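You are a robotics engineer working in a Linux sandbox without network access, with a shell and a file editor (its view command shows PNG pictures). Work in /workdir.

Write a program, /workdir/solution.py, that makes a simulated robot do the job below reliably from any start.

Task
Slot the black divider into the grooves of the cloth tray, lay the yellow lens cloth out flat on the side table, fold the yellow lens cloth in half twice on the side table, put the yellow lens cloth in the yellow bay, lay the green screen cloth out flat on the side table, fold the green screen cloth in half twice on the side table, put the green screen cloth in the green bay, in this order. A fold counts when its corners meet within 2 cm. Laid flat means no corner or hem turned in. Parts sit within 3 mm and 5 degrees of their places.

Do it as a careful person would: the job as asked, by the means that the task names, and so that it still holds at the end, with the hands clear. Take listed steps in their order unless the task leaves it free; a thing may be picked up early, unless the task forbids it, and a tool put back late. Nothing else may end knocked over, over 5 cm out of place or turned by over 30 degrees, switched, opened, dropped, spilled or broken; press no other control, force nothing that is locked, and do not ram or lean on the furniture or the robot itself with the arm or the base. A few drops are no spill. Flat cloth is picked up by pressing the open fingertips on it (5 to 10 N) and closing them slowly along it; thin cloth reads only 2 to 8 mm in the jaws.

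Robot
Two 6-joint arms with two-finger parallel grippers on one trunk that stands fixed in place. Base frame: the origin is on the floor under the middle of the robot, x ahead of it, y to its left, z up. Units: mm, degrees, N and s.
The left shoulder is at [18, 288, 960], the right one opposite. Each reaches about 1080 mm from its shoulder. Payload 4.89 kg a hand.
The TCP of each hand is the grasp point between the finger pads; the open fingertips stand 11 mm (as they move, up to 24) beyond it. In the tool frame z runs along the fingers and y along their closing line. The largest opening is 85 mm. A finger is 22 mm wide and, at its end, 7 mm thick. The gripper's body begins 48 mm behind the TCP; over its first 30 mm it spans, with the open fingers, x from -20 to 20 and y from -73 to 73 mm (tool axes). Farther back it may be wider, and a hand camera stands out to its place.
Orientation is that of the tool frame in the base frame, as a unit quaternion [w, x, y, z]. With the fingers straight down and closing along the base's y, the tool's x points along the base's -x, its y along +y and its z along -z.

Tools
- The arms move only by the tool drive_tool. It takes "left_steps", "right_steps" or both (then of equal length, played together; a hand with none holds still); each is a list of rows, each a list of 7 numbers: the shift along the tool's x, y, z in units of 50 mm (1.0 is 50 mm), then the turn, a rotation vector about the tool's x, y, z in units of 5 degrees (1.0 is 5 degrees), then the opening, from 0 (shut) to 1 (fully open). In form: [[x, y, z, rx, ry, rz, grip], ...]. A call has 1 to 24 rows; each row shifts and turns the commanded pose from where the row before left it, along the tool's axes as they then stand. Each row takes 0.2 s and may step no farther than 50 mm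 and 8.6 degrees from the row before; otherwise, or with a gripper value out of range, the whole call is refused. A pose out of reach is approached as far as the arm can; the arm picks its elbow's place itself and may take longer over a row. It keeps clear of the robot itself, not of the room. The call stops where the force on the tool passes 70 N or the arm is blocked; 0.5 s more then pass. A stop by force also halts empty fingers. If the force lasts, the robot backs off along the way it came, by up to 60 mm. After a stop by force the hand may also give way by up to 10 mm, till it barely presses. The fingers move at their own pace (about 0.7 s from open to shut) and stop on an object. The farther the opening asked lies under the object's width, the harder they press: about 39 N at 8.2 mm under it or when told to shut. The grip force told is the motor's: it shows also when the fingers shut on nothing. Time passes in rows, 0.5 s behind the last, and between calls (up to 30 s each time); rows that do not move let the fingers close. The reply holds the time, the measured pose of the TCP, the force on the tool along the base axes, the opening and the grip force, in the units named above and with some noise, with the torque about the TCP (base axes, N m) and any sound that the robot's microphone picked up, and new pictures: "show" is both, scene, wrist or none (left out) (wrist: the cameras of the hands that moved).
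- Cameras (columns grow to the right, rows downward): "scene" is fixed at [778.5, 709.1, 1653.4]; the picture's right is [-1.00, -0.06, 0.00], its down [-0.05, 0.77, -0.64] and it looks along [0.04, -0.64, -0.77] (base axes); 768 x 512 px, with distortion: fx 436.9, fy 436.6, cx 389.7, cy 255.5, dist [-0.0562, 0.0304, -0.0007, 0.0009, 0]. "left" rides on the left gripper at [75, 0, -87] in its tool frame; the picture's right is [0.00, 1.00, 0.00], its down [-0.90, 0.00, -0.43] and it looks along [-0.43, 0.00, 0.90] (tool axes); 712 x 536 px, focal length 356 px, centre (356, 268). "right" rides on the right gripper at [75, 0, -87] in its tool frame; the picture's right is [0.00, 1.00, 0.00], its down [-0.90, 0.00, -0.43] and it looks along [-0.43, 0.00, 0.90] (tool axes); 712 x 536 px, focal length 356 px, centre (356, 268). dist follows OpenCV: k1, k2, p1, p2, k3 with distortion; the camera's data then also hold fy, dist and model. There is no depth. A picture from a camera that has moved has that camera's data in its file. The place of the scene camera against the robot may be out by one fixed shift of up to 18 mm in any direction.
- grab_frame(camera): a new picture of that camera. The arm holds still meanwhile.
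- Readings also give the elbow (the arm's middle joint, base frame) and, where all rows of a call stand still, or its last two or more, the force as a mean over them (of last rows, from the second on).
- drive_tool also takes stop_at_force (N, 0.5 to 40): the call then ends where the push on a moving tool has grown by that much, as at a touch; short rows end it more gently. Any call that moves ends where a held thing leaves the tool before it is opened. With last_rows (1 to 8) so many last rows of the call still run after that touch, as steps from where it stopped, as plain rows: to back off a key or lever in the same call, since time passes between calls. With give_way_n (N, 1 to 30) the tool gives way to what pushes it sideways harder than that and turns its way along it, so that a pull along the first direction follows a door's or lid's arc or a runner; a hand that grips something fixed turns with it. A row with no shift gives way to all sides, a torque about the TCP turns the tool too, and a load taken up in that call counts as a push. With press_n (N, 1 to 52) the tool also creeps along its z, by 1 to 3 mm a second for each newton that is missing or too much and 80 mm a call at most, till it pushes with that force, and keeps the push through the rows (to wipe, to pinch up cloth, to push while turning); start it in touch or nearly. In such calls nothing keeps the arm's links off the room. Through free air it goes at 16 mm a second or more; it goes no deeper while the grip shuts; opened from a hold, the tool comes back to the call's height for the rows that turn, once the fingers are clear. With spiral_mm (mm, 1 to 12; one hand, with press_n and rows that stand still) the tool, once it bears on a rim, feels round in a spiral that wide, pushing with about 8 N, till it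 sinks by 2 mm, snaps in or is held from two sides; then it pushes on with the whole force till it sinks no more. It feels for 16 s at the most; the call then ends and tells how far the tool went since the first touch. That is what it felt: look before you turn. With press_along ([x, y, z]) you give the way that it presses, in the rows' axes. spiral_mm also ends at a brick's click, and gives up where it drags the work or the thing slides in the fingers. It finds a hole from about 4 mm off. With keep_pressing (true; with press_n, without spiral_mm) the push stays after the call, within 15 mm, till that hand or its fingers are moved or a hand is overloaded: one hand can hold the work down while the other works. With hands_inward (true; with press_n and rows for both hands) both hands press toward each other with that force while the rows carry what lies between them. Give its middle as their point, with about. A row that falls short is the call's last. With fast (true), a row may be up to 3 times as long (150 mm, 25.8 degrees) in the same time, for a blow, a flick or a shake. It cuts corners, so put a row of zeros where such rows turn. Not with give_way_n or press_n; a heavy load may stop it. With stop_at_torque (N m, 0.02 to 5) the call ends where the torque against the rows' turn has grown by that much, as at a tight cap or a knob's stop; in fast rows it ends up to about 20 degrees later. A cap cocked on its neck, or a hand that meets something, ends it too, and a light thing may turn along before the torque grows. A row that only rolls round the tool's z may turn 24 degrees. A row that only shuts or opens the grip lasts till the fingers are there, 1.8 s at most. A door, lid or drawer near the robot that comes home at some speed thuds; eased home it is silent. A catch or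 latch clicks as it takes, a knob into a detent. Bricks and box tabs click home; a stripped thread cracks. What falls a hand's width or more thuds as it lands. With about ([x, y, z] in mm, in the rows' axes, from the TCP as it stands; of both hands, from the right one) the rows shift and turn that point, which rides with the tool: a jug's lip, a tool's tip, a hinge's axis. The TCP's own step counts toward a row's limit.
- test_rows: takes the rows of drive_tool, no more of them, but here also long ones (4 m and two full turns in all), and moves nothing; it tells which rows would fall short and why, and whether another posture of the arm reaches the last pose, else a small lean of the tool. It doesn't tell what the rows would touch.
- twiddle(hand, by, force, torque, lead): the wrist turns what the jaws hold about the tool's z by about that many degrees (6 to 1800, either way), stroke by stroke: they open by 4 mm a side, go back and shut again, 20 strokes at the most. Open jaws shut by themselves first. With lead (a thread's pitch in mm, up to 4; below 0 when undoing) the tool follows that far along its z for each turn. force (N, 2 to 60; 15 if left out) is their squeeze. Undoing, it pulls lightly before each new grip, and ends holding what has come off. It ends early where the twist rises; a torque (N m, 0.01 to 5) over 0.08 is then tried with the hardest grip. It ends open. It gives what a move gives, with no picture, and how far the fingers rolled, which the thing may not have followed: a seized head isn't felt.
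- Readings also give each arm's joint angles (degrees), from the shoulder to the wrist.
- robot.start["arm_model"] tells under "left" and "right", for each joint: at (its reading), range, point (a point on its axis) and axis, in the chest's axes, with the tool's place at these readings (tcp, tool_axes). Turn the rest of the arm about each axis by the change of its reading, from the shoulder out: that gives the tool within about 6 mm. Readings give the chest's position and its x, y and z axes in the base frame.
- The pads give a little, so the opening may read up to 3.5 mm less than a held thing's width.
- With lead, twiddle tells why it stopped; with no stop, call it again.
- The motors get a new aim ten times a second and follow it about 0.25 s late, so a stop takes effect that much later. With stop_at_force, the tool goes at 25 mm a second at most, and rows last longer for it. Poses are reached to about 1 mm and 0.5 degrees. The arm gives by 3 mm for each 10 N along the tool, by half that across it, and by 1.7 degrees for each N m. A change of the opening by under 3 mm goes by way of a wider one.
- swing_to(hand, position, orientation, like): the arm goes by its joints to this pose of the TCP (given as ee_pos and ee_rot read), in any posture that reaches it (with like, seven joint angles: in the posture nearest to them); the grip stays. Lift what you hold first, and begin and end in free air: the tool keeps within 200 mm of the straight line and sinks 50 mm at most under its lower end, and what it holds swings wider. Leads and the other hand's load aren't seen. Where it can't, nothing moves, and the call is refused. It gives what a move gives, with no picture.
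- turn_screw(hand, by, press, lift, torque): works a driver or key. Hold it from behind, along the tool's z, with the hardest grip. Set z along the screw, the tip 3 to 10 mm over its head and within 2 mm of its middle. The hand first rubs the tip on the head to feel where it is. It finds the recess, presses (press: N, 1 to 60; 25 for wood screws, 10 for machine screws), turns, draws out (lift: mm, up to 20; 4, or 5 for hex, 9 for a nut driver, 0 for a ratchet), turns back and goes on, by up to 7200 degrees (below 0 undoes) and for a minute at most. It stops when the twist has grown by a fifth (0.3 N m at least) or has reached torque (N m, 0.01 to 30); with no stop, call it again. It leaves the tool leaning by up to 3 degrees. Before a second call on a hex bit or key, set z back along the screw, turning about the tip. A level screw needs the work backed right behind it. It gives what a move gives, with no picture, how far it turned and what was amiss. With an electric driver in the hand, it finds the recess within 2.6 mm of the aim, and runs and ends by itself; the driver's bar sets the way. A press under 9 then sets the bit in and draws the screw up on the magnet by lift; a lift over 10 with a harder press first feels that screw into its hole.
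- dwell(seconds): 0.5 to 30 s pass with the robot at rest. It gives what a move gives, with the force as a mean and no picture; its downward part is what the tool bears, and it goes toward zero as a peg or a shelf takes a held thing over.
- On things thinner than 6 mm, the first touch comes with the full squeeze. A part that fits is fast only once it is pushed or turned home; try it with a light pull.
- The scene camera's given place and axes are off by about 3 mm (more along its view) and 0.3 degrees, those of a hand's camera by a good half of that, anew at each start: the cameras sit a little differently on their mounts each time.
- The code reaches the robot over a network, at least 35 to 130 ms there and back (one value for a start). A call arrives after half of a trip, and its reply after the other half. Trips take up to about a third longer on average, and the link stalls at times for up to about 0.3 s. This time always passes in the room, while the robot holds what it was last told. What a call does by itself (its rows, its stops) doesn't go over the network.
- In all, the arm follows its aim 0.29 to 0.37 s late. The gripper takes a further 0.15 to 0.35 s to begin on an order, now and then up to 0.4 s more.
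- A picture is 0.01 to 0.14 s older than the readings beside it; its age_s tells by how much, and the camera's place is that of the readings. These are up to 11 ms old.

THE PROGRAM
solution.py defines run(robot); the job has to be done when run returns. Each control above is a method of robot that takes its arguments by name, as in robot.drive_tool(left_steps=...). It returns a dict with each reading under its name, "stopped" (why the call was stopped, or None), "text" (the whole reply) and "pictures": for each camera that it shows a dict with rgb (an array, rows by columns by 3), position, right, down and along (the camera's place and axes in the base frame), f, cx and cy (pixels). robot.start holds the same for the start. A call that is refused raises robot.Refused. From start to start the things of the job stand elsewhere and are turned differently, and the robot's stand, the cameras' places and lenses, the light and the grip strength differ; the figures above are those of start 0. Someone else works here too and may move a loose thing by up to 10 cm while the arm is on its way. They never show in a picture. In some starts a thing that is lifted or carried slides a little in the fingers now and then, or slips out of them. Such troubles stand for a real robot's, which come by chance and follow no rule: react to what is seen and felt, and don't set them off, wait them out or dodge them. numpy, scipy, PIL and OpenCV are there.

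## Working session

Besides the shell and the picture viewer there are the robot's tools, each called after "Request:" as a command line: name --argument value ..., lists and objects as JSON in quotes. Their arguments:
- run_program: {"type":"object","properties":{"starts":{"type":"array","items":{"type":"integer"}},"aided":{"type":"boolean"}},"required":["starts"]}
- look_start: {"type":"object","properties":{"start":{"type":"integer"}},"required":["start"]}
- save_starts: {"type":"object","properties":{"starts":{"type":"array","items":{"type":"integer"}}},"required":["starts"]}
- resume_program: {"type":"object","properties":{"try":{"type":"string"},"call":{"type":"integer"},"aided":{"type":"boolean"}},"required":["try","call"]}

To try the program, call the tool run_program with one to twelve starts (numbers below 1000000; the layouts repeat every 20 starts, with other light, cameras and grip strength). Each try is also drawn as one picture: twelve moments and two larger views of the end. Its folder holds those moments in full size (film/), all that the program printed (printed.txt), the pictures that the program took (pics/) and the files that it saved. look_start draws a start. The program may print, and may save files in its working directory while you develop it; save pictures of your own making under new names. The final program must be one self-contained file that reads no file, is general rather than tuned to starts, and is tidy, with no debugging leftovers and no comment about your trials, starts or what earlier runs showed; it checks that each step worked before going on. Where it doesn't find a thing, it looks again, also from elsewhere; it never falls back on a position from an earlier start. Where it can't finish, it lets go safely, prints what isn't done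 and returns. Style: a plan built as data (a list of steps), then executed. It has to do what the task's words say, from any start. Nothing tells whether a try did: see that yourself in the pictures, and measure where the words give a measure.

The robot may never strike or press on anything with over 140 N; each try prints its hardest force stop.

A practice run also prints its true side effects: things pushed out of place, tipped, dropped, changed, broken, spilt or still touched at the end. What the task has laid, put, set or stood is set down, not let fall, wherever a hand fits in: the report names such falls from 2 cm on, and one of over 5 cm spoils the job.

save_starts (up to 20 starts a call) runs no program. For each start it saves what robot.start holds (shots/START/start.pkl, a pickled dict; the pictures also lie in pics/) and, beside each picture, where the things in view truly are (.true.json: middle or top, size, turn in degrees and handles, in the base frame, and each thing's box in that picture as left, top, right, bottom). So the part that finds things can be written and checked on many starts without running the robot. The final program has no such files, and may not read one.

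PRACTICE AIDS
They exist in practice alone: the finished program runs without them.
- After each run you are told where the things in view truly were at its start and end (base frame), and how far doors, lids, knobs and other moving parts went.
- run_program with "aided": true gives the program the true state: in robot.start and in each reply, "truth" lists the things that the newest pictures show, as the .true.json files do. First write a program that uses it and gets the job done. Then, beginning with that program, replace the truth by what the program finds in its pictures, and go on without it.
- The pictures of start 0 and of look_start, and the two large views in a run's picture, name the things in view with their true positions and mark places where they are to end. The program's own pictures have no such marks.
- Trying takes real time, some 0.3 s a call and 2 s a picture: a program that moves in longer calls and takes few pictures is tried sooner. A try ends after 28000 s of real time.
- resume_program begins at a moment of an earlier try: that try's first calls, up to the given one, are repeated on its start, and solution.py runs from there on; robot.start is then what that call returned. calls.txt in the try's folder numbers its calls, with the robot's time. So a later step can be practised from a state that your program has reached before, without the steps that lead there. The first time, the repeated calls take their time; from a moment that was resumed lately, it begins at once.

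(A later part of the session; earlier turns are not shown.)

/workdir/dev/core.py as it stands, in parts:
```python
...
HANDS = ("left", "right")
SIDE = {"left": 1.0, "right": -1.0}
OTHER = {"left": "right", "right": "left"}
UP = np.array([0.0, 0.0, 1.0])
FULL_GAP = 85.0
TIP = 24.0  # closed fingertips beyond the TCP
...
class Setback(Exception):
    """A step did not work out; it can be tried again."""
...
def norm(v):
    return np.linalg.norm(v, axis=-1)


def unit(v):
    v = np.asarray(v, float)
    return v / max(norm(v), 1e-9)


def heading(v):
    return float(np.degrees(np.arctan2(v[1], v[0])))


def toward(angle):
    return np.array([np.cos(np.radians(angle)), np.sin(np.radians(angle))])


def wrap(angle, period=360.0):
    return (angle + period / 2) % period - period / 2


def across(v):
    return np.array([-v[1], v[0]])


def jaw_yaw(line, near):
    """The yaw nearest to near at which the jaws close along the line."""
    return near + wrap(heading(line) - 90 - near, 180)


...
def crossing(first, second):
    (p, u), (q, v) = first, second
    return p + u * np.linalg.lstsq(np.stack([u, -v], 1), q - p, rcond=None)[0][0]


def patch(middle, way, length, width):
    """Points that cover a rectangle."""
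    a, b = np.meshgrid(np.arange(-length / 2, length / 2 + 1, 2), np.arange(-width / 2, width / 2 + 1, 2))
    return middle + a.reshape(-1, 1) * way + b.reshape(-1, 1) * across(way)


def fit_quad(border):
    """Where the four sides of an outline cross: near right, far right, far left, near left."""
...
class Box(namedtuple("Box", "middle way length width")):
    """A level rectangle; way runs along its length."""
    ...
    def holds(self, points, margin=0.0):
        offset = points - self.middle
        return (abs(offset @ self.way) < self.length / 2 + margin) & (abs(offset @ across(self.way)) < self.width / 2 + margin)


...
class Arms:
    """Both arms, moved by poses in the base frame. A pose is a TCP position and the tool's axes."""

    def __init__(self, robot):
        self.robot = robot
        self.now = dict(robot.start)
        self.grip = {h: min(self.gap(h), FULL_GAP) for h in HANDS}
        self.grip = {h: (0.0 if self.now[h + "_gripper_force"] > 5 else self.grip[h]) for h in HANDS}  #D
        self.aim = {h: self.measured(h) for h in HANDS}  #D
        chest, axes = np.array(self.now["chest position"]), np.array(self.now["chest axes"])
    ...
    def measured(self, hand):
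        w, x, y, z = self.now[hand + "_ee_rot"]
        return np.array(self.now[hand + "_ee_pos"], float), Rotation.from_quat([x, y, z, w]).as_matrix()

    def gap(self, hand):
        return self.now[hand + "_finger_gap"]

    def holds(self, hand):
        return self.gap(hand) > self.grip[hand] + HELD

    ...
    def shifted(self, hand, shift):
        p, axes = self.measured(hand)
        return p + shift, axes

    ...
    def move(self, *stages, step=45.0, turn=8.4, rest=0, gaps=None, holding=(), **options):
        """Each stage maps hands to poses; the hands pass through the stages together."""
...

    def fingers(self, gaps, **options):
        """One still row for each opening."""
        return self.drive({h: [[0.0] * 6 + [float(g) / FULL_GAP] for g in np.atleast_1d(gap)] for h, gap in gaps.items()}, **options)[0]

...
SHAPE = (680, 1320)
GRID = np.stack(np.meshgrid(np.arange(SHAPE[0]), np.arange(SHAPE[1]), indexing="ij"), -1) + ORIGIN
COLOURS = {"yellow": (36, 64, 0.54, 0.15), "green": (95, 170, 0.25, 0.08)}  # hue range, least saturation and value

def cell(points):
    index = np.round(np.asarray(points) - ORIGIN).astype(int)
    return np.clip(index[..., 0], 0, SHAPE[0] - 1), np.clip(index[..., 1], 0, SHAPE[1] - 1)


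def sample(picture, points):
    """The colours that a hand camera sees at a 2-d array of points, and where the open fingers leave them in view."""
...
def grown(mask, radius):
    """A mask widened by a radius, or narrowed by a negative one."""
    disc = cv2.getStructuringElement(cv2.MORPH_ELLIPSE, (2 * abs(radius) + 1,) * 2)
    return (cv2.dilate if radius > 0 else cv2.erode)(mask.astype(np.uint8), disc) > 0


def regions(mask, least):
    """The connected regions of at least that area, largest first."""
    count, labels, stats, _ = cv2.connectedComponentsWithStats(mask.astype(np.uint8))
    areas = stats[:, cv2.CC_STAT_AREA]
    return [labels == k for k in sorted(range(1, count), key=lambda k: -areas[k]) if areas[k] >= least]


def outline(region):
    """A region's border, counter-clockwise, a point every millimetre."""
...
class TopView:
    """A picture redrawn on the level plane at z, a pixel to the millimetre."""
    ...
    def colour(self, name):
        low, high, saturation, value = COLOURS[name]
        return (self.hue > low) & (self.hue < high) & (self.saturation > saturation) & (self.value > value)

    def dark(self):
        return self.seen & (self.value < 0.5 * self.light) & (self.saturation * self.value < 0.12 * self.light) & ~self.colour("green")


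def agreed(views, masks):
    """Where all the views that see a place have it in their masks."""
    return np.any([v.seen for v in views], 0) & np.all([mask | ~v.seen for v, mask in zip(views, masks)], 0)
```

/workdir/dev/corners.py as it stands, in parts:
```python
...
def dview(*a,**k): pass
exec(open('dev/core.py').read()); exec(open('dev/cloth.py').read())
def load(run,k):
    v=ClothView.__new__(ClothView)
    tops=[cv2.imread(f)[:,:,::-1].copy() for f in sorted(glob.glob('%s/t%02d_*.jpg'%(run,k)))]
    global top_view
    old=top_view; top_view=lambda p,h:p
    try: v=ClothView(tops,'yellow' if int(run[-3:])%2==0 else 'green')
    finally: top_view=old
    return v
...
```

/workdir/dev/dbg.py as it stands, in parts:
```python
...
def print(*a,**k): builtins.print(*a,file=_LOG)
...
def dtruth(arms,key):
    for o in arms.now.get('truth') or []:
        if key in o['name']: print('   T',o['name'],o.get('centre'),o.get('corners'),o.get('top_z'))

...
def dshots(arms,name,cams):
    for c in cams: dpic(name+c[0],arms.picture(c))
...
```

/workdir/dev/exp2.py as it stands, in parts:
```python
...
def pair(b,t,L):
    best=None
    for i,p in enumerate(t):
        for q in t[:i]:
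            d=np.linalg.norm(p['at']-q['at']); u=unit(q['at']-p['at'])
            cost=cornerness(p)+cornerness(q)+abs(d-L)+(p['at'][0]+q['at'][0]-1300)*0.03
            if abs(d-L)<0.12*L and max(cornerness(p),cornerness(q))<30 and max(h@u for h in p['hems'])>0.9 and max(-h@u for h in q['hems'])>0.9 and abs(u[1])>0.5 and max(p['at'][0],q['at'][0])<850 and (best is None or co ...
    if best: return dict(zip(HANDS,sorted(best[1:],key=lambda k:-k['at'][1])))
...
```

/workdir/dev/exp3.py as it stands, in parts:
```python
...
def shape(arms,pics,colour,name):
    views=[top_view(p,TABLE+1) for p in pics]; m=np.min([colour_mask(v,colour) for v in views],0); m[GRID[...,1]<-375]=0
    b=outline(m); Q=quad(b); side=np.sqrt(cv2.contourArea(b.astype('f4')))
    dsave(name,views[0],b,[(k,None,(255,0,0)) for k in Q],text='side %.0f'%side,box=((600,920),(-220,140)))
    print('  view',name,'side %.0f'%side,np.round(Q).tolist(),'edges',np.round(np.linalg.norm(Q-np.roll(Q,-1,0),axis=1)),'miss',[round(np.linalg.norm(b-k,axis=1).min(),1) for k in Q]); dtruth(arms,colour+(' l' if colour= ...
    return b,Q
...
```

```bash
cd /workdir; python - <<'EOF'
s=open('dev/core.py').read()
old=s[s.index("    def dark(self):"):s.index("def agreed(")]
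new='''    def dark(self, width):
        """Black things up to that width: colourless, and much darker than what lies on both sides of them."""
        around = cv2.morphologyEx(self.value, cv2.MORPH_CLOSE, np.ones((width, width)))
        black = (self.value < np.minimum(0.62 * around, 0.5 * self.light)) & (self.saturation * self.value < 0.11 * self.light)
        return black & self.seen & ~self.colour("green")


'''
s=s.replace(old,new)
open('dev/core.py','w').write(s)
EOF
cat > dev/table.py <<'EOF'


# ---------------------------------------------------------------- table and tray

TRAY = (340.0, 168.0)
BAY = 162.0
FLOOR, RIM = 4.0, 40.0
VANTAGES = ((690, 190, 0), (760, 320, 20), (640, 120, -20), (720, 250, 60))  # ahead, aside and higher


class Table:
    """The side table: its height, its front edge, the tray on it and what else takes up room there."""

    def __init__(self, arms):
        self.arms = arms
        self.felt = False
        self.camera_error = None

    def at(self, hand, place, height, yaw, **options):
        return self.arms.pose(hand, [*place, self.z + height], yaw, **options)

    def aside(self, hand):
        return self.at(hand, (self.edge + 10, self.spot + SIDE[hand] * 340), 260, 0)

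    def height(self, hand):
        return self.arms.tip(hand)[2] - self.z

    def overviews(self):
        """Pairs of pictures of the whole table, each from another place."""
        for ahead, aside, higher in VANTAGES:
            poses = {h: self.arms.pose(h, [ahead, SIDE[h] * aside, self.arms.base[h][2] + 170 + higher], 0) for h in HANDS}
            yield self.arms.pictures(poses, gaps=dict.fromkeys(HANDS, FULL_GAP))

    def survey(self):
        for pictures in self.overviews():
            self.z = self.level_of(pictures)
            if self.chart(pictures):
                self.feel_height()
                self.felt = self.chart(pictures)
                return
        raise Setback("the table with the tray is not in view")

    @staticmethod
    def level_of(pictures):
        """The height at which two pictures match best."""
        def match(z):
            grid = GRID[::4, ::4]
            (a, seen), (b, also) = (sample(picture, np.dstack([grid, np.full(grid.shape[:2], z)])) for picture in pictures)
            a, b = (cv2.Laplacian(cv2.GaussianBlur(np.log(rgb + 10.0), (0, 0), 1.5), -1)[grown(seen & also, -5)] for rgb in (a, b))
            return (a * b).sum() / np.sqrt((a * a).sum() * (b * b).sum() + 1e-9)
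        rough = max(np.arange(600.0, 950.0, 8.0), key=match)
        return max(rough + np.arange(-7.0, 8.0), key=match)

    def chart(self, pictures):
        views = [TopView(picture, self.z) for picture in pictures]
        top = regions(grown(np.any([v.wood & (v.value > 0.8 * v.light) for v in views], 0), -3), 40000)
        self.tray = self.find_tray(views)
        if not (top and self.tray):
            return False
        top = grown(top[0], 3)
        self.edge = float(np.median(GRID[top.argmax(0), 0, 0][top.any(0)])) - 0.5
        self.top = (GRID[..., 0] > self.edge) & Box.around(GRID[top]).holds(GRID)
        self.tray_hand = "right" if self.tray.middle[1] < 0 else "left"
        self.away = -SIDE[self.tray_hand]
        self.taken = np.zeros(SHAPE, bool)
        self.note(views)
        self.spot = self.find_spot()
        say("TABLE z %.1f edge %.1f spot %.0f" % (self.z, self.edge, self.spot), self.tray)  #D
        return True

    def feel_height(self):
        hand, place = OTHER[self.tray_hand], (self.edge + 30, self.clear_place(50, 50, self.spot))
        self.arms.move({hand: self.at(hand, place, 35, 0)}, gaps={hand: 0.0})
        if not self.arms.touch(hand, self.at(hand, place, -25, 0), press=3):
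            raise Setback("the table was not felt where it was seen")
        self.z = self.arms.tip(hand)[2]
        self.arms.move({hand: self.at(hand, place, 120, 0)}, {hand: self.aside(hand)})

    def note(self, views):
        """Keep track of where the two cloths lie, and where other things do."""
        things = agreed(views, [~v.wood & ~grown(v.colour("yellow") | v.colour("green"), 8) for v in views])
        self.taken &= ~np.any([v.wood for v in views], 0)
        self.taken |= grown(grown(things & self.top & ~self.tray.holds(GRID, 10), -3), 3)
        self.cloths = agreed(views, [v.colour("yellow") | v.colour("green") for v in views])

    def in_the_way(self):
        return self.taken | self.tray.holds(GRID)

    def clear_place(self, depth, length, near):
        """The nearest y at which a stretch along the front edge is free."""
        strip = (GRID[:, 0, 0] > self.edge + 6) & (GRID[:, 0, 0] < self.edge + depth)
        busy = (self.in_the_way() | self.cloths | ~self.top)[strip].sum(0) > 3
        free = GRID[0, np.convolve(busy, np.ones(length), "same") == 0, 1]
        if not len(free):
            raise Setback("there is no room along the table's edge")
        return float(free[np.argmin(abs(free - near))])

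    def find_spot(self):
        """The y of the work spot: as far from the tray as the nearest wide thing beyond it allows."""
        strip = (GRID[:, 0, 0] > self.edge + 20) & (GRID[:, 0, 0] < self.edge + 250)
        wide = grown(grown(self.taken, -40), 40) | ~self.top
        beyond = self.away * (GRID[0, :, 1] - self.tray.middle[1])
        room = beyond[wide[strip].any(0) & (beyond > 450)].min(initial=700)
        return float(self.tray.middle[1] + self.away * (room - 165))

    @staticmethod
    def find_tray(views):
        """The pair of a yellow and a green square that lie side by side; way points to the green one."""
        found = []
        for view in views:
            squares = [[(Box.around(GRID[r]), r.sum()) for r in regions(view.colour(colour), 9000)] for colour in COLOURS]
            for (yellow, filled), (green, also) in itertools.product(*squares):
                line = green.middle - yellow.middle
                ragged = 2 - filled / (yellow.length * yellow.width) - also / (green.length * green.width)
                found.append((abs(norm(line) - TRAY[0] / 2) / 50 + 3 * ragged, (yellow.middle + green.middle) / 2, unit(line)))
        cost, middle, way = min(found, key=lambda pair: pair[0], default=(9, None, None))
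        return Box(middle, way, *TRAY) if cost < 1.2 else None

    def tray_yaw(self):
        """The yaw at which the jaws close along the tray, with the camera on the side away from the work spot."""
        return jaw_yaw(self.tray.way, self.away * 90)

    def close_look(self, hand, place, height, yaw, **options):
        """One hand's picture from above a place, the other hand out of the way."""
        poses = {hand: self.at(hand, place, height, yaw), OTHER[hand]: self.aside(OTHER[hand])}
        if norm(poses[OTHER[hand]][0] - self.arms.measured(OTHER[hand])[0]) < 20:
            del poses[OTHER[hand]]
        picture = self.arms.pictures(poses, gaps={} if options.get("holding") else {hand: FULL_GAP}, **options)[0]
        if hand == self.tray_hand and self.camera_error is not None:
            picture = dict(picture, position=picture["position"] - self.arms.measured(hand)[1] @ self.camera_error)
        return picture

    def sight_tray(self, yaw=None, **options):
        """Find the tray anew from above, by the rectangle of its two bay floors; gives the picture."""
        for higher in (0, 0, 120, 0):
            turn = self.tray_yaw() if yaw is None else yaw
            picture = self.close_look(self.tray_hand, self.tray.middle + 25 * toward(turn), 165 + higher, turn, **options)
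            view = TopView(picture, self.z + FLOOR)
            tray = self.find_tray([view])
            if tray is None:
                continue
            floors = [r for colour in COLOURS for r in regions(view.colour(colour), 9000) if tray.holds(GRID[r].mean(0))]
            quad = fit_quad(np.vstack([outline(floor) for floor in floors]))
            sides = np.roll(quad, -1, 0) - quad
            way = unit(sum(side * np.sign(side @ tray.way) for side in sides if abs(unit(side) @ tray.way) > 0.7))
            moved, self.tray = norm(quad.mean(0) - self.tray.middle), Box(quad.mean(0), way, *TRAY)
            say("  tray", np.round(self.tray.middle, 1), "%.2f" % heading(way), np.round(norm(sides), 1))  #D
            if moved < 15 and not higher:
                return picture
        raise Setback("the tray is not where it was")

    def measure_tray(self):
        """Two looks from opposite ways give the tray's true place and the camera's own error."""
        hand, yaw, seen = self.tray_hand, self.tray_yaw(), []
        for turn in (yaw - self.away * 180, yaw):
            self.arms.move({hand: self.at(hand, self.tray.middle, 165, yaw - self.away * 90)}, gaps={hand: FULL_GAP})
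            self.sight_tray(turn)
            seen.append(self.tray.middle)
        error = (seen[1] - seen[0]) / 2
        if norm(error) > 6:
            raise Setback("the tray moved while it was measured")
        self.camera_error = self.arms.measured(hand)[1].T @ np.append(error, 0)
        self.tray = self.tray._replace(middle=self.tray.middle - error)
        say("TRAY", self.tray, "error", self.camera_error)  #D

    def bay(self, colour):
        return Box(self.tray.middle + self.tray.way * TRAY[0] / 4 * (1 if colour == "green" else -1), self.tray.way, BAY, BAY)

    def let_go(self, sweeps):
        """Open a little, move level by the given shift, and rise."""
        arms = self.arms
        arms.fingers({h: min(arms.gap(h) + 20, FULL_GAP) for h in sweeps})
        arms.move(*({h: arms.shifted(h, [*sweep, rise]) for h, sweep in sweeps.items()} for rise in (0, 70)), step=18)

    def free_hands(self):
        """Set down whatever is still held, low over the work spot, and lift both hands off the table."""
        arms = self.arms
        if not self.felt:
            arms.move({h: arms.shifted(h, 100 * UP) for h in HANDS})
            return
        holders = sorted(filter(arms.holds, HANDS), key=self.height, reverse=True)
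        carrier = holders[0] if holders and self.height(holders[0]) > 50 else None
        for hand in HANDS:
            if hand != carrier and (hand in holders or self.height(hand) < 100):
                self.let_go({hand: np.zeros(2)})
        if carrier:
            yaw, x, side = arms.yaw(carrier), self.edge + 130, SIDE[carrier]
            arms.move({carrier: self.at(carrier, (max(arms.tip(carrier)[0], self.edge + 70), arms.tip(carrier)[1]), 320, yaw),
                       OTHER[carrier]: self.aside(OTHER[carrier])}, {carrier: self.at(carrier, (x, self.spot - side * 130), 320, yaw)},
                      {carrier: self.at(carrier, (x, self.spot + side * 70), 70, yaw)}, step=30)
            arms.touch(carrier, self.at(carrier, (x, self.spot + side * 90), 12, yaw))
            self.let_go({carrier: np.zeros(2)})

    def withdraw(self):
        self.arms.move({h: self.aside(h) for h in HANDS})

    def hands_clear(self):
        return all(self.height(h) > 200 and not self.arms.holds(h) for h in HANDS)


# ---------------------------------------------------------------- divider and its stand

PLATE = (160.0, 46.0)
PLATE_TOP = FLOOR + PLATE[1]
STAND_WIDTH, STAND_TOP = 40.0, 14.0


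def dark_bars(table, picture, height, widest):
    """Dark regions over the table that are as long as the divider, or as the slot in its stand; largest first."""
    view = TopView(picture, table.z + height)
    found = [(Box.around(GRID[region]), region) for region in regions(view.dark(widest) & grown(table.top, 30), 250)]
    found = [(box, region) for box, region in found if 0.75 < box.length / PLATE[0] < 1.25 and box.width < widest
             and region.sum() > 0.45 * box.length * box.width and table.top[cell(box.middle)]]
    dbars(view, found)  #D
    return found


def home_in(table, hand, bar, height, near, widest):
    """Look down along a dark bar, from above its middle, till it stays put; gives the bar and the picture."""
    for _ in range(4):
        picture = table.close_look(hand, bar.middle, height + 100, jaw_yaw(across(bar.way), near))
        found = [box for box, _ in dark_bars(table, picture, height, widest) if norm(box.middle - bar.middle) < 130]
        if not found:
            break
        before, bar = bar, min(found, key=lambda box: norm(box.middle - bar.middle) - 2 * box.width)
        if norm(bar.middle - before.middle) < (6 if bar.width < 14 else 15) and abs(bar.way @ before.way) > 0.995:
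            return bar, picture
    return None, None


class Divider:
    """The black plate. It is held at its top edge, with its lower edge at self.reach beyond the fingertips."""

    def __init__(self, table):
        self.table, self.arms = table, table.arms
        self.reach = 24.0
        self.home = None

    @property
    def hand(self):
        return self.table.tray_hand

    def at(self, place, height, yaw, **options):
        return self.table.at(self.hand, place, height, yaw, **options)

    def along(self, way):
        return jaw_yaw(across(way), self.table.away * 90)

    def slot(self):
        if self.table.camera_error is None:
            self.table.measure_tray()
        bar = self.find()
        if bar.width < 14:
            self.take_upright(bar.middle, bar.way, PLATE_TOP)
            self.home = self.home or bar
        else:
            self.take_fallen(bar)
        self.insert()

    def find(self):
        table = self.table
        for pictures in table.overviews():
            table.note([TopView(picture, table.z) for picture in pictures])
            found = [bar for picture in pictures for bar in dark_bars(table, picture, 20, 60)]
            for rough, _ in sorted(found, key=lambda bar: -bar[1].sum())[:3]:
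                bar, _ = home_in(table, self.hand, rough, PLATE_TOP if rough.width < 35 else 20, table.away * 90, 60)
                if bar:
                    say("PLATE", bar)  #D
                    return bar
        raise Setback("the divider is not in view")

    def take_upright(self, middle, way, top, opening=34.0):
        arms, hand, yaw = self.arms, self.hand, self.along(way)
        arms.move({hand: self.at(middle, top + 50, yaw)}, {hand: self.at(middle, top + 6, yaw)}, gaps={hand: opening})
        if arms.touch(hand, self.at(middle, top - 22, yaw)) and self.table.height(hand) > top - 10:
            raise Setback("the fingers did not get round the divider")
        arms.fingers({hand: 0.0})
        if not 1.5 < arms.gap(hand) < 4.5:
            raise Setback("the divider is not in the jaws")
        self.reach = PLATE[1] - 22
        arms.move({hand: self.at(middle, 95, yaw)}, step=20, holding=[hand])

    def locate_fallen(self, bar):
        """The corners of the divider in space, from two looks: first one long edge, then the other."""
        table, yaw, rays = self.table, self.along(bar.way), []
        for side in (1, -1):
            picture = table.close_look(self.hand, bar.middle + 20 * toward(yaw) + side * 35 * across(bar.way), 150, yaw)
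            found = [(box, region) for box, region in dark_bars(table, picture, 10, 64) if norm(box.middle - bar.middle) < 50]
            if not found:
                break
            quad = fit_quad(outline(found[0][1]))
            quad = quad[np.argsort((quad - quad.mean(0)) @ bar.way)]
            ends = [sorted(pair, key=lambda p: p @ across(bar.way)) for pair in (quad[:2], quad[2:])]
            rays.append([(picture["position"], unit([*end[k], table.z + 10] - picture["position"])) for k in (0, 1) for end in ends])
        if len(rays) == 2:
            corners = np.array([crossing(*pair) for pair in zip(*rays)])
            say("CORNERS", np.round(corners, 1).tolist())  #D
            if abs(norm(corners[2:].mean(0) - corners[:2].mean(0)) - PLATE[1]) < 10:
                return corners
        return np.array([[*(bar.middle + bar.way * end * PLATE[0] / 2 + across(bar.way) * side * PLATE[1] / 2), table.z + 3]
                         for side in (-1, 1) for end in (-1, 1)])

    def take_fallen(self, bar):
        """A leaning divider is taken by its upper edge, a lying one by way of the table's edge."""
        table, corners = self.table, self.locate_fallen(bar)
        edges = sorted((corners[:2].mean(0), corners[2:].mean(0)), key=lambda p: p[2])
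        length, width = unit(corners[[1, 3]].sum(0) - corners[[0, 2]].sum(0)), unit(edges[1] - edges[0])
        if width[2] > 0.7:
            self.take_upright(edges[1][:2] - 8 * width[:2], unit(length[:2]), edges[1][2] - table.z + 6, 44.0)
        else:
            self.take_by_width(corners.mean(0), length, width)
            self.turn_upright()
        self.level()

    def take_by_width(self, middle, length, width):
        arms, hand = self.arms, self.hand
        z = unit(np.cross(length, width))
        z, x = z * -np.sign(z[2]), length * -np.sign(length[:2] @ toward(self.along(length[:2])))
        axes = np.stack([x, np.cross(z, x), z], 1)
        arms.move(*({hand: (middle - (TIP + clear) * z, axes)} for clear in (80, 12)), gaps={hand: PLATE[1] + 12})
        arms.touch(hand, (middle - (TIP - 12) * z, axes))
        if (arms.tip(hand) - middle) @ z > 0:
            arms.fingers({hand: [PLATE[1] + 4, PLATE[1] - 10, PLATE[1] - 10]})
        if abs(arms.gap(hand) - PLATE[1]) > 5 or not arms.holds(hand):
            self.drag_clear(middle)
            raise Setback("the divider could not be gripped where it lay")
        arms.move({hand: self.at(middle[:2], 75, arms.yaw(hand))}, step=15, holding=[hand])

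    def drag_clear(self, middle):
        arms, table, hand = self.arms, self.table, self.hand
        table.let_go({hand: np.zeros(2)})
        yaw, shift = arms.yaw(hand), 60 * unit(np.array([table.edge + 120, table.spot]) - middle[:2])
        arms.move({hand: self.at(middle[:2], middle[2] - table.z + 15, yaw)}, gaps={hand: 0.0})
        arms.touch(hand, self.at(middle[:2], 0, yaw))
        if not table.tray.holds(middle[:2]):
            arms.move({hand: arms.shifted(hand, [*shift, 0])}, step=8, press_n=4)

    def turn_upright(self):
        """Lay the divider down so that it juts out over the table's edge, and take it there by its thickness."""
        arms, table, hand, yaw = self.arms, self.table, self.hand, self.table.away * 90
        y, jut, lean = table.clear_place(50, 190, table.spot), 17.0, 75.0
        place = (table.edge - jut + PLATE[1] / 2, y)
        arms.move(*({hand: self.at(place, height, yaw)} for height in (75, 14)), step=25, holding=[hand])
        arms.touch(hand, self.at(place, -8, yaw))
        arms.fingers({hand: PLATE[1] + 14})
        arms.move({hand: self.at(place, 70, yaw)})
        arms.move(*({hand: self.at((table.edge - back, y), height, yaw, lean=(lean, 0))}
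                    for back, height in ((70, 70), (50, 22), (2.5, 10))), gaps={hand: 40.0}, step=25)
        arms.fingers({hand: [28.0, 16.0, 6.0, 0.0]})
        dshots(arms, "edge", [hand])  #D
        if not 1.5 < arms.gap(hand) < 4.5:
            arms.move({hand: arms.shifted(hand, (-50, 0, 10))}, {hand: self.at(place, 100, yaw)}, gaps={hand: 40.0})
            raise Setback("the divider is not in the jaws")
        arms.move({hand: self.at((table.edge + 20, y), 60, yaw, lean=(lean, 0))},
                  {hand: self.at((table.edge + 35, y), 75, yaw)}, step=20, holding=[hand])

    def level(self):
        """Stand the held divider on the table: that squares it in the jaws and tells how far it sticks out."""
        arms, table, hand, yaw = self.arms, self.table, self.hand, self.table.away * 90
        place = (table.edge + 35, table.clear_place(50, 190, table.spot))
        arms.move(*({hand: self.at(place, height, yaw)} for height in (95, 70)), step=30, holding=[hand])
        arms.touch(hand, self.at(place, 5, yaw), press=12)
        self.reach = table.height(hand)
        say("LEVEL reach %.1f" % self.reach)  #D
        arms.move({hand: self.at(place, 70 + self.reach, yaw)}, step=25, holding=[hand])

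    def offset(self, picture):
        """How far the held divider's middle lies from the fingers, toward the camera."""
        tip, axes = self.arms.tip(self.hand), self.arms.measured(self.hand)[1]
        top = tip - (PLATE[1] - self.reach) * axes[:, 2]
        lengths, widths = np.arange(40.0, 125.0, 0.25), np.arange(-9.0, 9.1, 0.5)
        value = sample(picture, top + lengths[:, None, None] * axes[:, 0] + widths[:, None] * axes[:, 1])[0].max(2).astype(float)
        middle = np.argmin(value[:60].mean(0))
        line = value[:, max(middle - 1, 0):middle + 2].mean(1)
        black, light = np.median(line[:60]), np.median(value[:, [0, -1]])
        end = lengths[np.argmax(line > black + 0.3 * (light - black))]
        camera = (picture["position"] - top) @ axes
        if end < camera[0]:
            end = camera[0] + (end - camera[0]) * (1 - PLATE[1] / camera[2])
        say("  plate end %.1f black %.0f light %.0f" % (end, black, light))  #D
        return end - PLATE[0] / 2 if abs(end - PLATE[0] / 2) < 35 else 0.0

    def insert(self):
        arms, table, hand = self.arms, self.table, self.hand
        for count, nudge in enumerate([(0, 0), (1.5, 0), (-1.5, 0), (0, 0), (0, 2), (0, -2), (3, 0), (-3, 0)]):
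            if count == 3:
                self.level()
            offset = self.offset(table.sight_tray(holding=[hand]))
            yaw = table.tray_yaw()
            place = table.tray.middle + (offset + nudge[0]) * toward(yaw) + nudge[1] * table.tray.way
            above = {hand: self.at(place, RIM + self.reach + 8, yaw)}
            arms.move({hand: self.at(place, RIM + self.reach + 35, yaw)}, above, step=30, holding=[hand])
            arms.move(above, holding=[hand])
            dtruth(arms, "divider", True)  #D
            arms.touch(hand, self.at(place, FLOOR + self.reach - 4, yaw), force=3)
            say("INSERT", count, "offset %.1f depth %.1f" % (offset, table.height(hand) - self.reach))  #D
            if table.height(hand) - self.reach < RIM - 14:
                arms.fingers({hand: [0.0] * 4}, press_n=10)
                table.let_go({hand: np.zeros(2)})
                return
            arms.move({hand: arms.shifted(hand, 40 * UP)}, step=20, holding=[hand])
        raise Setback("the divider does not go into the grooves")

    def seated(self):
        """Its top edge shows along the tray's middle, and both its ends are felt to be down."""
        arms, table, hand = self.arms, self.table, self.hand
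        picture, tray, yaw = table.sight_tray(), table.tray, table.tray_yaw()
        widths = np.arange(-12.0, 12.1, 0.5)
        for end in (-1, 1):
            points = tray.middle + end * np.arange(15.0, 70.0)[:, None, None] * across(tray.way) + widths[:, None] * tray.way
            value = sample(picture, np.dstack([points, np.full(points.shape[:2], table.z + PLATE_TOP)]))[0].max(2).mean(0)
            say("  seated line at %.1f contrast %.2f" % (widths[np.argmin(value)], value.min() / np.median(value)))  #D
            if abs(widths[np.argmin(value)]) > 3 or value.min() > 0.65 * np.median(value):
                return False
        for end in (-1, 1):
            place = tray.middle + end * 45 * across(tray.way)
            arms.move(*({hand: self.at(place, PLATE_TOP + clear, yaw)} for clear in (50, 14)), gaps={hand: 0.0})
            arms.touch(hand, self.at(place, PLATE_TOP - 8, yaw), press=8)
            error = table.height(hand) - PLATE_TOP
            say("  seated top %.1f" % error)  #D
            arms.move({hand: arms.shifted(hand, 50 * UP)})
            if abs(error) > 2.5:
                return False
        return True


class Stand:
    """The divider's empty stand. It is slid along the table's edge to make room, and slid back at the end."""

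    def __init__(self, table, divider):
        self.table, self.arms, self.divider = table, table.arms, divider
        self.home = self.last = self.parking = None

    @property
    def hand(self):
        return OTHER[self.table.tray_hand]

    def find(self):
        """The stand, by its slot; gives the picture."""
        table = self.table

        def guesses():
            yield from filter(None, [self.last or self.divider.home])
            for pictures in table.overviews():
                table.note([TopView(picture, table.z) for picture in pictures])
                yield from [box for picture in pictures for box, _ in dark_bars(table, picture, STAND_TOP, 12)
                            if not table.tray.holds(box.middle, 20)][:3]
        for guess in guesses():
            bar, picture = home_in(table, self.hand, guess, STAND_TOP, -table.away * 90, 12)
            if bar:
                self.last = bar._replace(way=bar.way * np.sign(bar.way[1]) * table.away)
                say("STAND", self.last)  #D
                return picture
        raise Setback("the divider's stand is not in view")

    def slide(self, picture, goal):
        arms, table, hand, stand = self.arms, self.table, self.hand, self.last
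        view = TopView(picture, table.z)
        cloth = view.colour("yellow") | view.colour("green")
        grip = min((35, 60, 0, -35), key=lambda s: cloth[cell(patch(stand.middle + s * stand.way, stand.way, 34, 80))].sum() // 20)

        def pose(box, height):
            return table.at(hand, box.middle + grip * box.way, height, jaw_yaw(across(box.way), -table.away * 90), level_jaws=True)
        arms.move(*({hand: pose(stand, height)} for height in (70, STAND_TOP + 4)), gaps={hand: STAND_WIDTH + 15})
        if arms.touch(hand, pose(stand, 3)) and table.height(hand) > STAND_TOP - 8:
            raise Setback("the fingers did not get round the stand")
        arms.fingers({hand: [STAND_WIDTH + 4, STAND_WIDTH - 10]})
        if abs(arms.gap(hand) - STAND_WIDTH) > 6:
            raise Setback("the stand is not in the jaws")
        height = table.height(hand)
        lane = [self.parking._replace(middle=np.array([self.parking.middle[0], box.middle[1] + 25 * table.away * (box is not self.parking)]))
                for box in (stand, goal)]
        arms.move(*({hand: pose(box, height)} for box in (*lane, goal)), step=24, holding=[hand])
        self.last = goal
        arms.fingers({hand: STAND_WIDTH + 15})
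        arms.move({hand: arms.shifted(hand, 70 * UP)})

    def park(self):
        table, picture = self.table, self.find()
        self.home = self.home or self.last
        self.parking = self.parking or Box(np.array([table.edge + 38, table.clear_place(62, 200, table.spot + 385 * table.away)]),
                                           np.array([0.0, table.away]), *self.last[2:])
        self.slide(picture, self.parking)

    def put_back(self):
        if self.parking:
            self.slide(self.find(), self.home)

    def is_at(self, goal):
        self.find()
        return norm(self.last.middle - goal.middle) < 20 and self.last.way @ goal.way > 0.98

    def is_parked(self):
        return self.parking is not None and self.is_at(self.parking)

    def is_back(self):
        return self.parking is None or self.is_at(self.home)
EOF
python - <<'EOF'
s=open('/workdir/dev/core.py').read()
s=s.replace('''    def fingers(self, gaps, **options):''','''    def touch(self, hand, pose, force=4.0, press=None):
        """Go slowly toward a pose; tells whether something was met, and then leans on it with press."""
        met = bool(self.move({hand: pose}, step=4, stop_at_force=force)["stopped"])
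        if met and press:
            self.fingers({hand: [self.grip[hand]] * 4}, press_n=press)
        return met

    def fingers(self, gaps, **options):''')
open('/workdir/dev/core.py','w').write(s)
EOF
cat > dev/t3.py <<'EOF'
import pickle,glob,sys
src=open('dev/core.py').read()+open('dev/table.py').read()
exec(src)
def say(*a): pass
def dbars(*a): pass
class A: pass
for d in sorted(glob.glob('runs/012_*')):
    o=pickle.load(open(d+'/data.pkl','rb')); T=[t for t in o['truth'] if t['name']=='black divider'][0]
    t=Table(None); t.z=740.0; pics=[o['survey'][h] for h in HANDS]; t.chart(pics)
    f=lambda b:'(%.1f %.1f a%.1f L%.0f w%.1f)'%(b.middle[0]-T['centre'][0],b.middle[1]-T['centre'][1],wrap(heading(b.way)-T['yaw'],180),b.length,b.width)
    print(d[-3:],'edge %.1f spot %.0f park %.0f lay %.0f'%(t.edge,t.spot,t.clear_place(62,200,t.spot+385),t.clear_place(50,190,t.spot)))
    print('   survey',[f(b)+str(r.sum()) for p in pics for b,r in dark_bars(t,p,20,60)])
    print('   hover',[f(b) for b,r in dark_bars(t,o['divider'],50,60)],' stand',[f(b) for b,r in dark_bars(t,o['stand'],14,12)],[f(b) for b,r in dark_bars(t,o['stand'],10,64)])
EOF
python dev/t3.py
```

```text
512 edge 608.5 spot -51 park 334 lay -51
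   survey ['(8.1 8.6 a0.1 L145 w20.9)2631', '(0.8 1.6 a0.2 L167 w13.2)1898']
   hover ['(1.6 -8.9 a-0.2 L148 w14.3)']  stand ['(-0.1 0.4 a0.1 L161 w4.5)'] ['(-0.5 -1.0 a0.1 L164 w4.5)']
513 edge 609.5 spot -55 park 330 lay -31
   survey ['(-0.6 13.2 a-0.5 L151 w8.8)989', '(-0.2 -0.9 a-0.1 L162 w9.7)1312']
   hover ['(4.1 -10.4 a-0.9 L141 w7.0)']  stand ['(0.8 0.6 a-0.4 L160 w5.4)'] ['(159.5 -261.0 a-13.0 L137 w40.0)', '(1.2 -0.8 a-0.4 L163 w5.5)']
514 edge 608.5 spot -56 park 167 lay -56
   survey ['(6.3 0.4 a0.5 L163 w19.0)2703', '(0.5 -0.6 a0.1 L168 w14.2)2070', '(373.0 -115.0 a12.0 L145 w5.0)511']
   hover ['(0.3 -4.8 a0.7 L153 w8.5)']  stand ['(0.7 -0.8 a0.3 L160 w4.6)'] ['(0.8 -2.0 a0.2 L163 w4.9)']
515 edge 608.5 spot -55 park 330 lay -55
   survey ['(-0.3 0.8 a0.2 L165 w14.1)2084']
   hover ['(0.8 -10.5 a-0.4 L142 w6.1)']  stand ['(2.1 0.0 a-0.3 L161 w5.3)'] ['(2.2 -1.0 a-0.2 L163 w5.3)']
516 edge 608.5 spot -57 park 328 lay -57
   survey ['(0.5 -0.5 a1.0 L162 w14.0)1182', '(-0.0 -3.0 a0.5 L167 w14.3)2067']
   hover []  stand ['(0.5 -7.0 a1.0 L143 w4.0)'] ['(1.1 -9.0 a0.4 L145 w4.2)']
517 edge 607.5 spot -50 park 335 lay -33
   survey ['(0.0 18.0 a0.0 L131 w7.0)828', '(-1.5 2.0 a0.0 L165 w8.0)1118']
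   hover ['(0.0 -10.5 a0.0 L144 w9.0)']  stand ['(1.5 1.0 a0.0 L161 w4.0)'] ['(1.0 0.0 a0.0 L165 w5.0)']
518 edge 607.5 spot -53 park 163 lay -53
   survey ['(0.8 4.9 a0.3 L157 w5.3)526', '(-0.9 0.4 a0.5 L161 w12.3)1620']
   hover ['(1.4 -10.4 a-0.7 L140 w7.6)']  stand [] []
519 edge 609.5 spot -54 park 160 lay -35
   survey ['(5.0 12.8 a0.1 L140 w13.8)1634', '(1.4 1.3 a0.0 L166 w10.5)1457']
   hover ['(-1.7 -8.1 a-0.3 L145 w7.9)']  stand ['(-0.1 0.5 a0.1 L159 w4.3)'] ['(-0.3 -0.9 a0.1 L161 w4.4)']
524 edge 608.5 spot -57 park 328 lay -57
   survey ['(-1.9 -7.0 a-0.7 L182 w20.1)2980', '(1.1 -1.5 a-0.3 L166 w10.8)1526']
   hover ['(-0.6 -9.2 a-0.4 L143 w9.5)']  stand ['(-1.0 1.0 a-0.4 L160 w5.4)'] ['(-1.3 -0.1 a-0.4 L163 w5.4)']
525 edge 609.5 spot -54 park 331 lay -54
   survey ['(0.6 -6.5 a0.4 L181 w26.8)4143', '(2.2 1.4 a0.5 L169 w13.7)1985']
   hover ['(213.9 -29.9 a-54.9 L125 w39.5)', '(173.5 91.5 a-27.5 L121 w24.8)']  stand ['(4.1 -1.2 a-0.2 L162 w5.2)'] ['(3.4 -2.2 a-0.0 L165 w5.2)']
528 edge 608.5 spot -53 park 332 lay -53
   survey ['(1.1 5.7 a-0.3 L165 w21.2)3060', '(0.8 -1.6 a-0.4 L165 w13.4)1914']
   hover ['(2.2 -12.6 a-0.8 L143 w16.4)']  stand ['(3.3 2.3 a-0.4 L158 w4.4)'] ['(52.1 -67.7 a-6.0 L157 w51.1)', '(3.0 1.0 a-0.4 L160 w4.6)']
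531 edge 610.5 spot -54 park 331 lay 0
   survey ['(-0.5 6.5 a0.4 L156 w7.7)693', '(3.8 2.9 a0.3 L163 w9.6)1315']
   hover ['(-0.5 -7.5 a-0.4 L142 w9.5)']  stand ['(241.1 28.0 a18.4 L157 w10.3)'] []
```

```bash
cd /workdir; python - <<'EOF'
s=open('dev/core.py').read()
old=s[s.index("    def dark(self, width):"):s.index("def agreed(")]
new='''    def dark(self, width):
        """Lines, or black things, up to that width that are much darker than what lies on both sides of them."""
        around = cv2.morphologyEx(self.value, cv2.MORPH_CLOSE, np.ones((width, width)))
        darkest = cv2.erode(self.value, np.ones((7, 7)))
        mask = (self.value < (around + darkest) / 2) & (darkest < 0.7 * around) & self.seen & ~self.colour("green")
        if width > LINE:
            mask &= (self.value < 0.36 * self.light) & (self.saturation * self.value < 0.11 * self.light)
        return mask


'''
s=s.replace(old,new).replace('''COLOURS = {''','''LINE = 12  # a dark bar up to this wide is a line
COLOURS = {''')
open('dev/core.py','w').write(s)
s=open('dev/t3.py').read()
s=s.replace("dark_bars(t,o['divider'],50,60)],","dark_bars(t,o['divider'],50,12)],[f(b) for b,r in dark_bars(t,o['divider'],50,60)],")
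s=s.replace("    print('   hover'","    print('   thin',[f(b)+str(r.sum()) for p in pics for b,r in dark_bars(t,p,20,12)])\n    im=TopView(pics[0],740).rgb.copy(); im[t.taken]=im[t.taken]//2+np.array([120,0,0],np.uint8); im[~t.top]//=3; ims.append(cv2.resize(im[::-1,::-1,::-1],None,fx=.45,fy=.45,interpolation=cv2.INTER_AREA))\n    print('   hover'").replace("class A: pass","ims=[]")
s+="cv2.imwrite('dev/g.png',np.vstack([np.hstack(ims[k:k+3]) for k in range(0,12,3)]))\n"
open('dev/t3.py','w').write(s)
EOF
python dev/t3.py
```

```text
512 edge 608.5 spot -51 park 334 lay -51
   survey ['(8.1 8.1 a0.2 L144 w18.8)2330', '(0.8 1.6 a0.0 L167 w11.3)1195']
   thin []
   hover ['(1.0 -1.9 a0.1 L161 w8.2)'] ['(-3.2 -10.1 a0.6 L140 w5.7)']  stand ['(22.5 -4.8 a0.2 L161 w6.8)', '(-0.2 -0.1 a0.1 L162 w5.6)'] []
513 edge 609.5 spot -55 park 330 lay -31
   survey ['(-2.1 12.4 a-1.4 L150 w5.4)385', '(4.0 -18.3 a0.1 L126 w6.1)416']
   thin ['(-0.3 13.2 a-0.2 L150 w9.0)979', '(0.2 -2.9 a-0.2 L168 w9.7)1371']
   hover ['(1.5 -1.5 a-0.5 L160 w6.1)'] []  stand ['(0.8 0.4 a-0.2 L162 w6.0)'] ['(161.0 -261.5 a-13.0 L136 w37.0)']
514 edge 608.5 spot -56 park 167 lay -56
   survey ['(6.1 -0.6 a0.5 L161 w16.8)2335', '(0.2 -1.1 a0.3 L166 w12.2)1716']
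   thin []
   hover ['(1.1 -2.1 a0.2 L158 w6.5)'] []  stand ['(0.8 -0.6 a0.4 L161 w5.7)'] []
515 edge 608.5 spot -55 park 330 lay -55
   survey ['(-0.3 -0.1 a0.1 L163 w11.7)1610']
   thin ['(-0.4 1.3 a0.1 L168 w12.0)1307']
   hover ['(147.7 0.2 a19.5 L134 w10.3)', '(-0.1 -2.0 a0.0 L157 w5.0)'] []  stand ['(1.8 -0.0 a0.0 L161 w5.8)'] []
516 edge 608.5 spot -57 park 328 lay -57
   survey ['(0.5 -0.5 a1.0 L162 w14.0)1148', '(-0.0 -4.5 a0.5 L164 w12.4)1716']
   thin []
   hover ['(0.7 -2.0 a-0.0 L157 w6.4)'] []  stand ['(1.1 2.0 a0.4 L163 w5.8)'] []
517 edge 607.5 spot -50 park 335 lay -33
   survey ['(0.2 18.0 a0.7 L131 w4.9)475', '(-1.0 -0.5 a0.5 L160 w4.2)395']
   thin ['(-0.0 18.0 a0.5 L131 w6.0)646', '(-1.0 -0.0 a0.6 L171 w7.8)1067']
   hover ['(-0.5 -0.5 a0.0 L162 w6.0)', '(96.9 251.1 a-87.0 L123 w9.4)'] []  stand ['(1.0 1.0 a0.0 L163 w5.0)'] []
518 edge 607.5 spot -53 park 163 lay -53
   survey ['(0.8 5.0 a0.4 L157 w4.5)450', '(-0.9 0.4 a0.5 L161 w10.2)1386']
   thin ['(4.7 -11.6 a0.3 L193 w5.9)818', '(-0.7 0.2 a0.4 L170 w11.4)1682']
   hover ['(-1.0 -1.5 a0.2 L159 w6.0)'] ['(2.0 -11.9 a-0.5 L137 w5.8)']  stand ['(-1.4 -2.0 a0.2 L160 w5.9)'] []
519 edge 609.5 spot -54 park 160 lay -35
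   survey ['(5.0 12.7 a0.0 L138 w11.9)966', '(0.8 -1.2 a0.1 L161 w8.3)652']
   thin ['(1.0 0.4 a0.0 L170 w9.7)1381']
   hover ['(-0.6 -0.2 a0.1 L159 w7.0)'] []  stand ['(-0.1 -0.1 a0.1 L161 w5.8)'] []
524 edge 608.5 spot -57 park 328 lay -57
   survey ['(-2.0 -7.2 a-0.7 L182 w18.5)2740']
   thin ['(1.3 -0.3 a-0.1 L170 w10.2)1471']
   hover ['(0.5 -0.2 a-0.2 L159 w6.0)'] ['(-3.4 -9.9 a0.3 L138 w4.8)']  stand ['(21.4 -3.5 a-0.3 L161 w6.8)', '(-1.2 0.9 a-0.4 L161 w5.7)'] []
525 edge 609.5 spot -54 park 331 lay -54
   survey ['(0.9 -6.9 a0.4 L181 w26.0)3993', '(2.0 1.3 a0.5 L166 w11.5)1509']
   thin []
   hover ['(1.2 -1.5 a0.4 L161 w8.4)'] ['(213.5 -29.9 a-54.9 L124 w39.5)', '(173.5 91.5 a-27.5 L121 w24.6)', '(-4.5 -8.5 a0.4 L141 w5.4)']  stand ['(26.6 -8.7 a-0.1 L160 w7.4)', '(3.9 -1.0 a-0.1 L163 w5.9)'] []
528 edge 608.5 spot -53 park 332 lay -53
   survey ['(1.6 5.1 a-0.6 L163 w20.3)2875', '(0.7 -1.6 a-0.4 L165 w11.0)1225']
   thin []
   hover ['(2.5 -3.2 a-0.6 L161 w9.1)'] ['(-3.3 -12.1 a-0.2 L138 w5.6)']  stand ['(25.2 -3.3 a0.0 L158 w7.1)', '(3.3 2.2 a-0.2 L159 w5.6)'] ['(52.1 -67.7 a-6.0 L157 w51.1)']
531 edge 610.5 spot -54 park 331 lay 0
   survey ['(-0.0 6.6 a1.1 L156 w5.1)374']
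   thin ['(-0.5 -2.5 a0.4 L176 w7.5)1000', '(3.7 2.9 a0.4 L169 w9.2)1300']
   hover ['(-2.3 2.0 a0.5 L159 w6.0)'] []  stand ['(-0.8 1.0 a0.1 L161 w5.8)'] ['(245.2 26.4 a22.8 L161 w21.5)']
```

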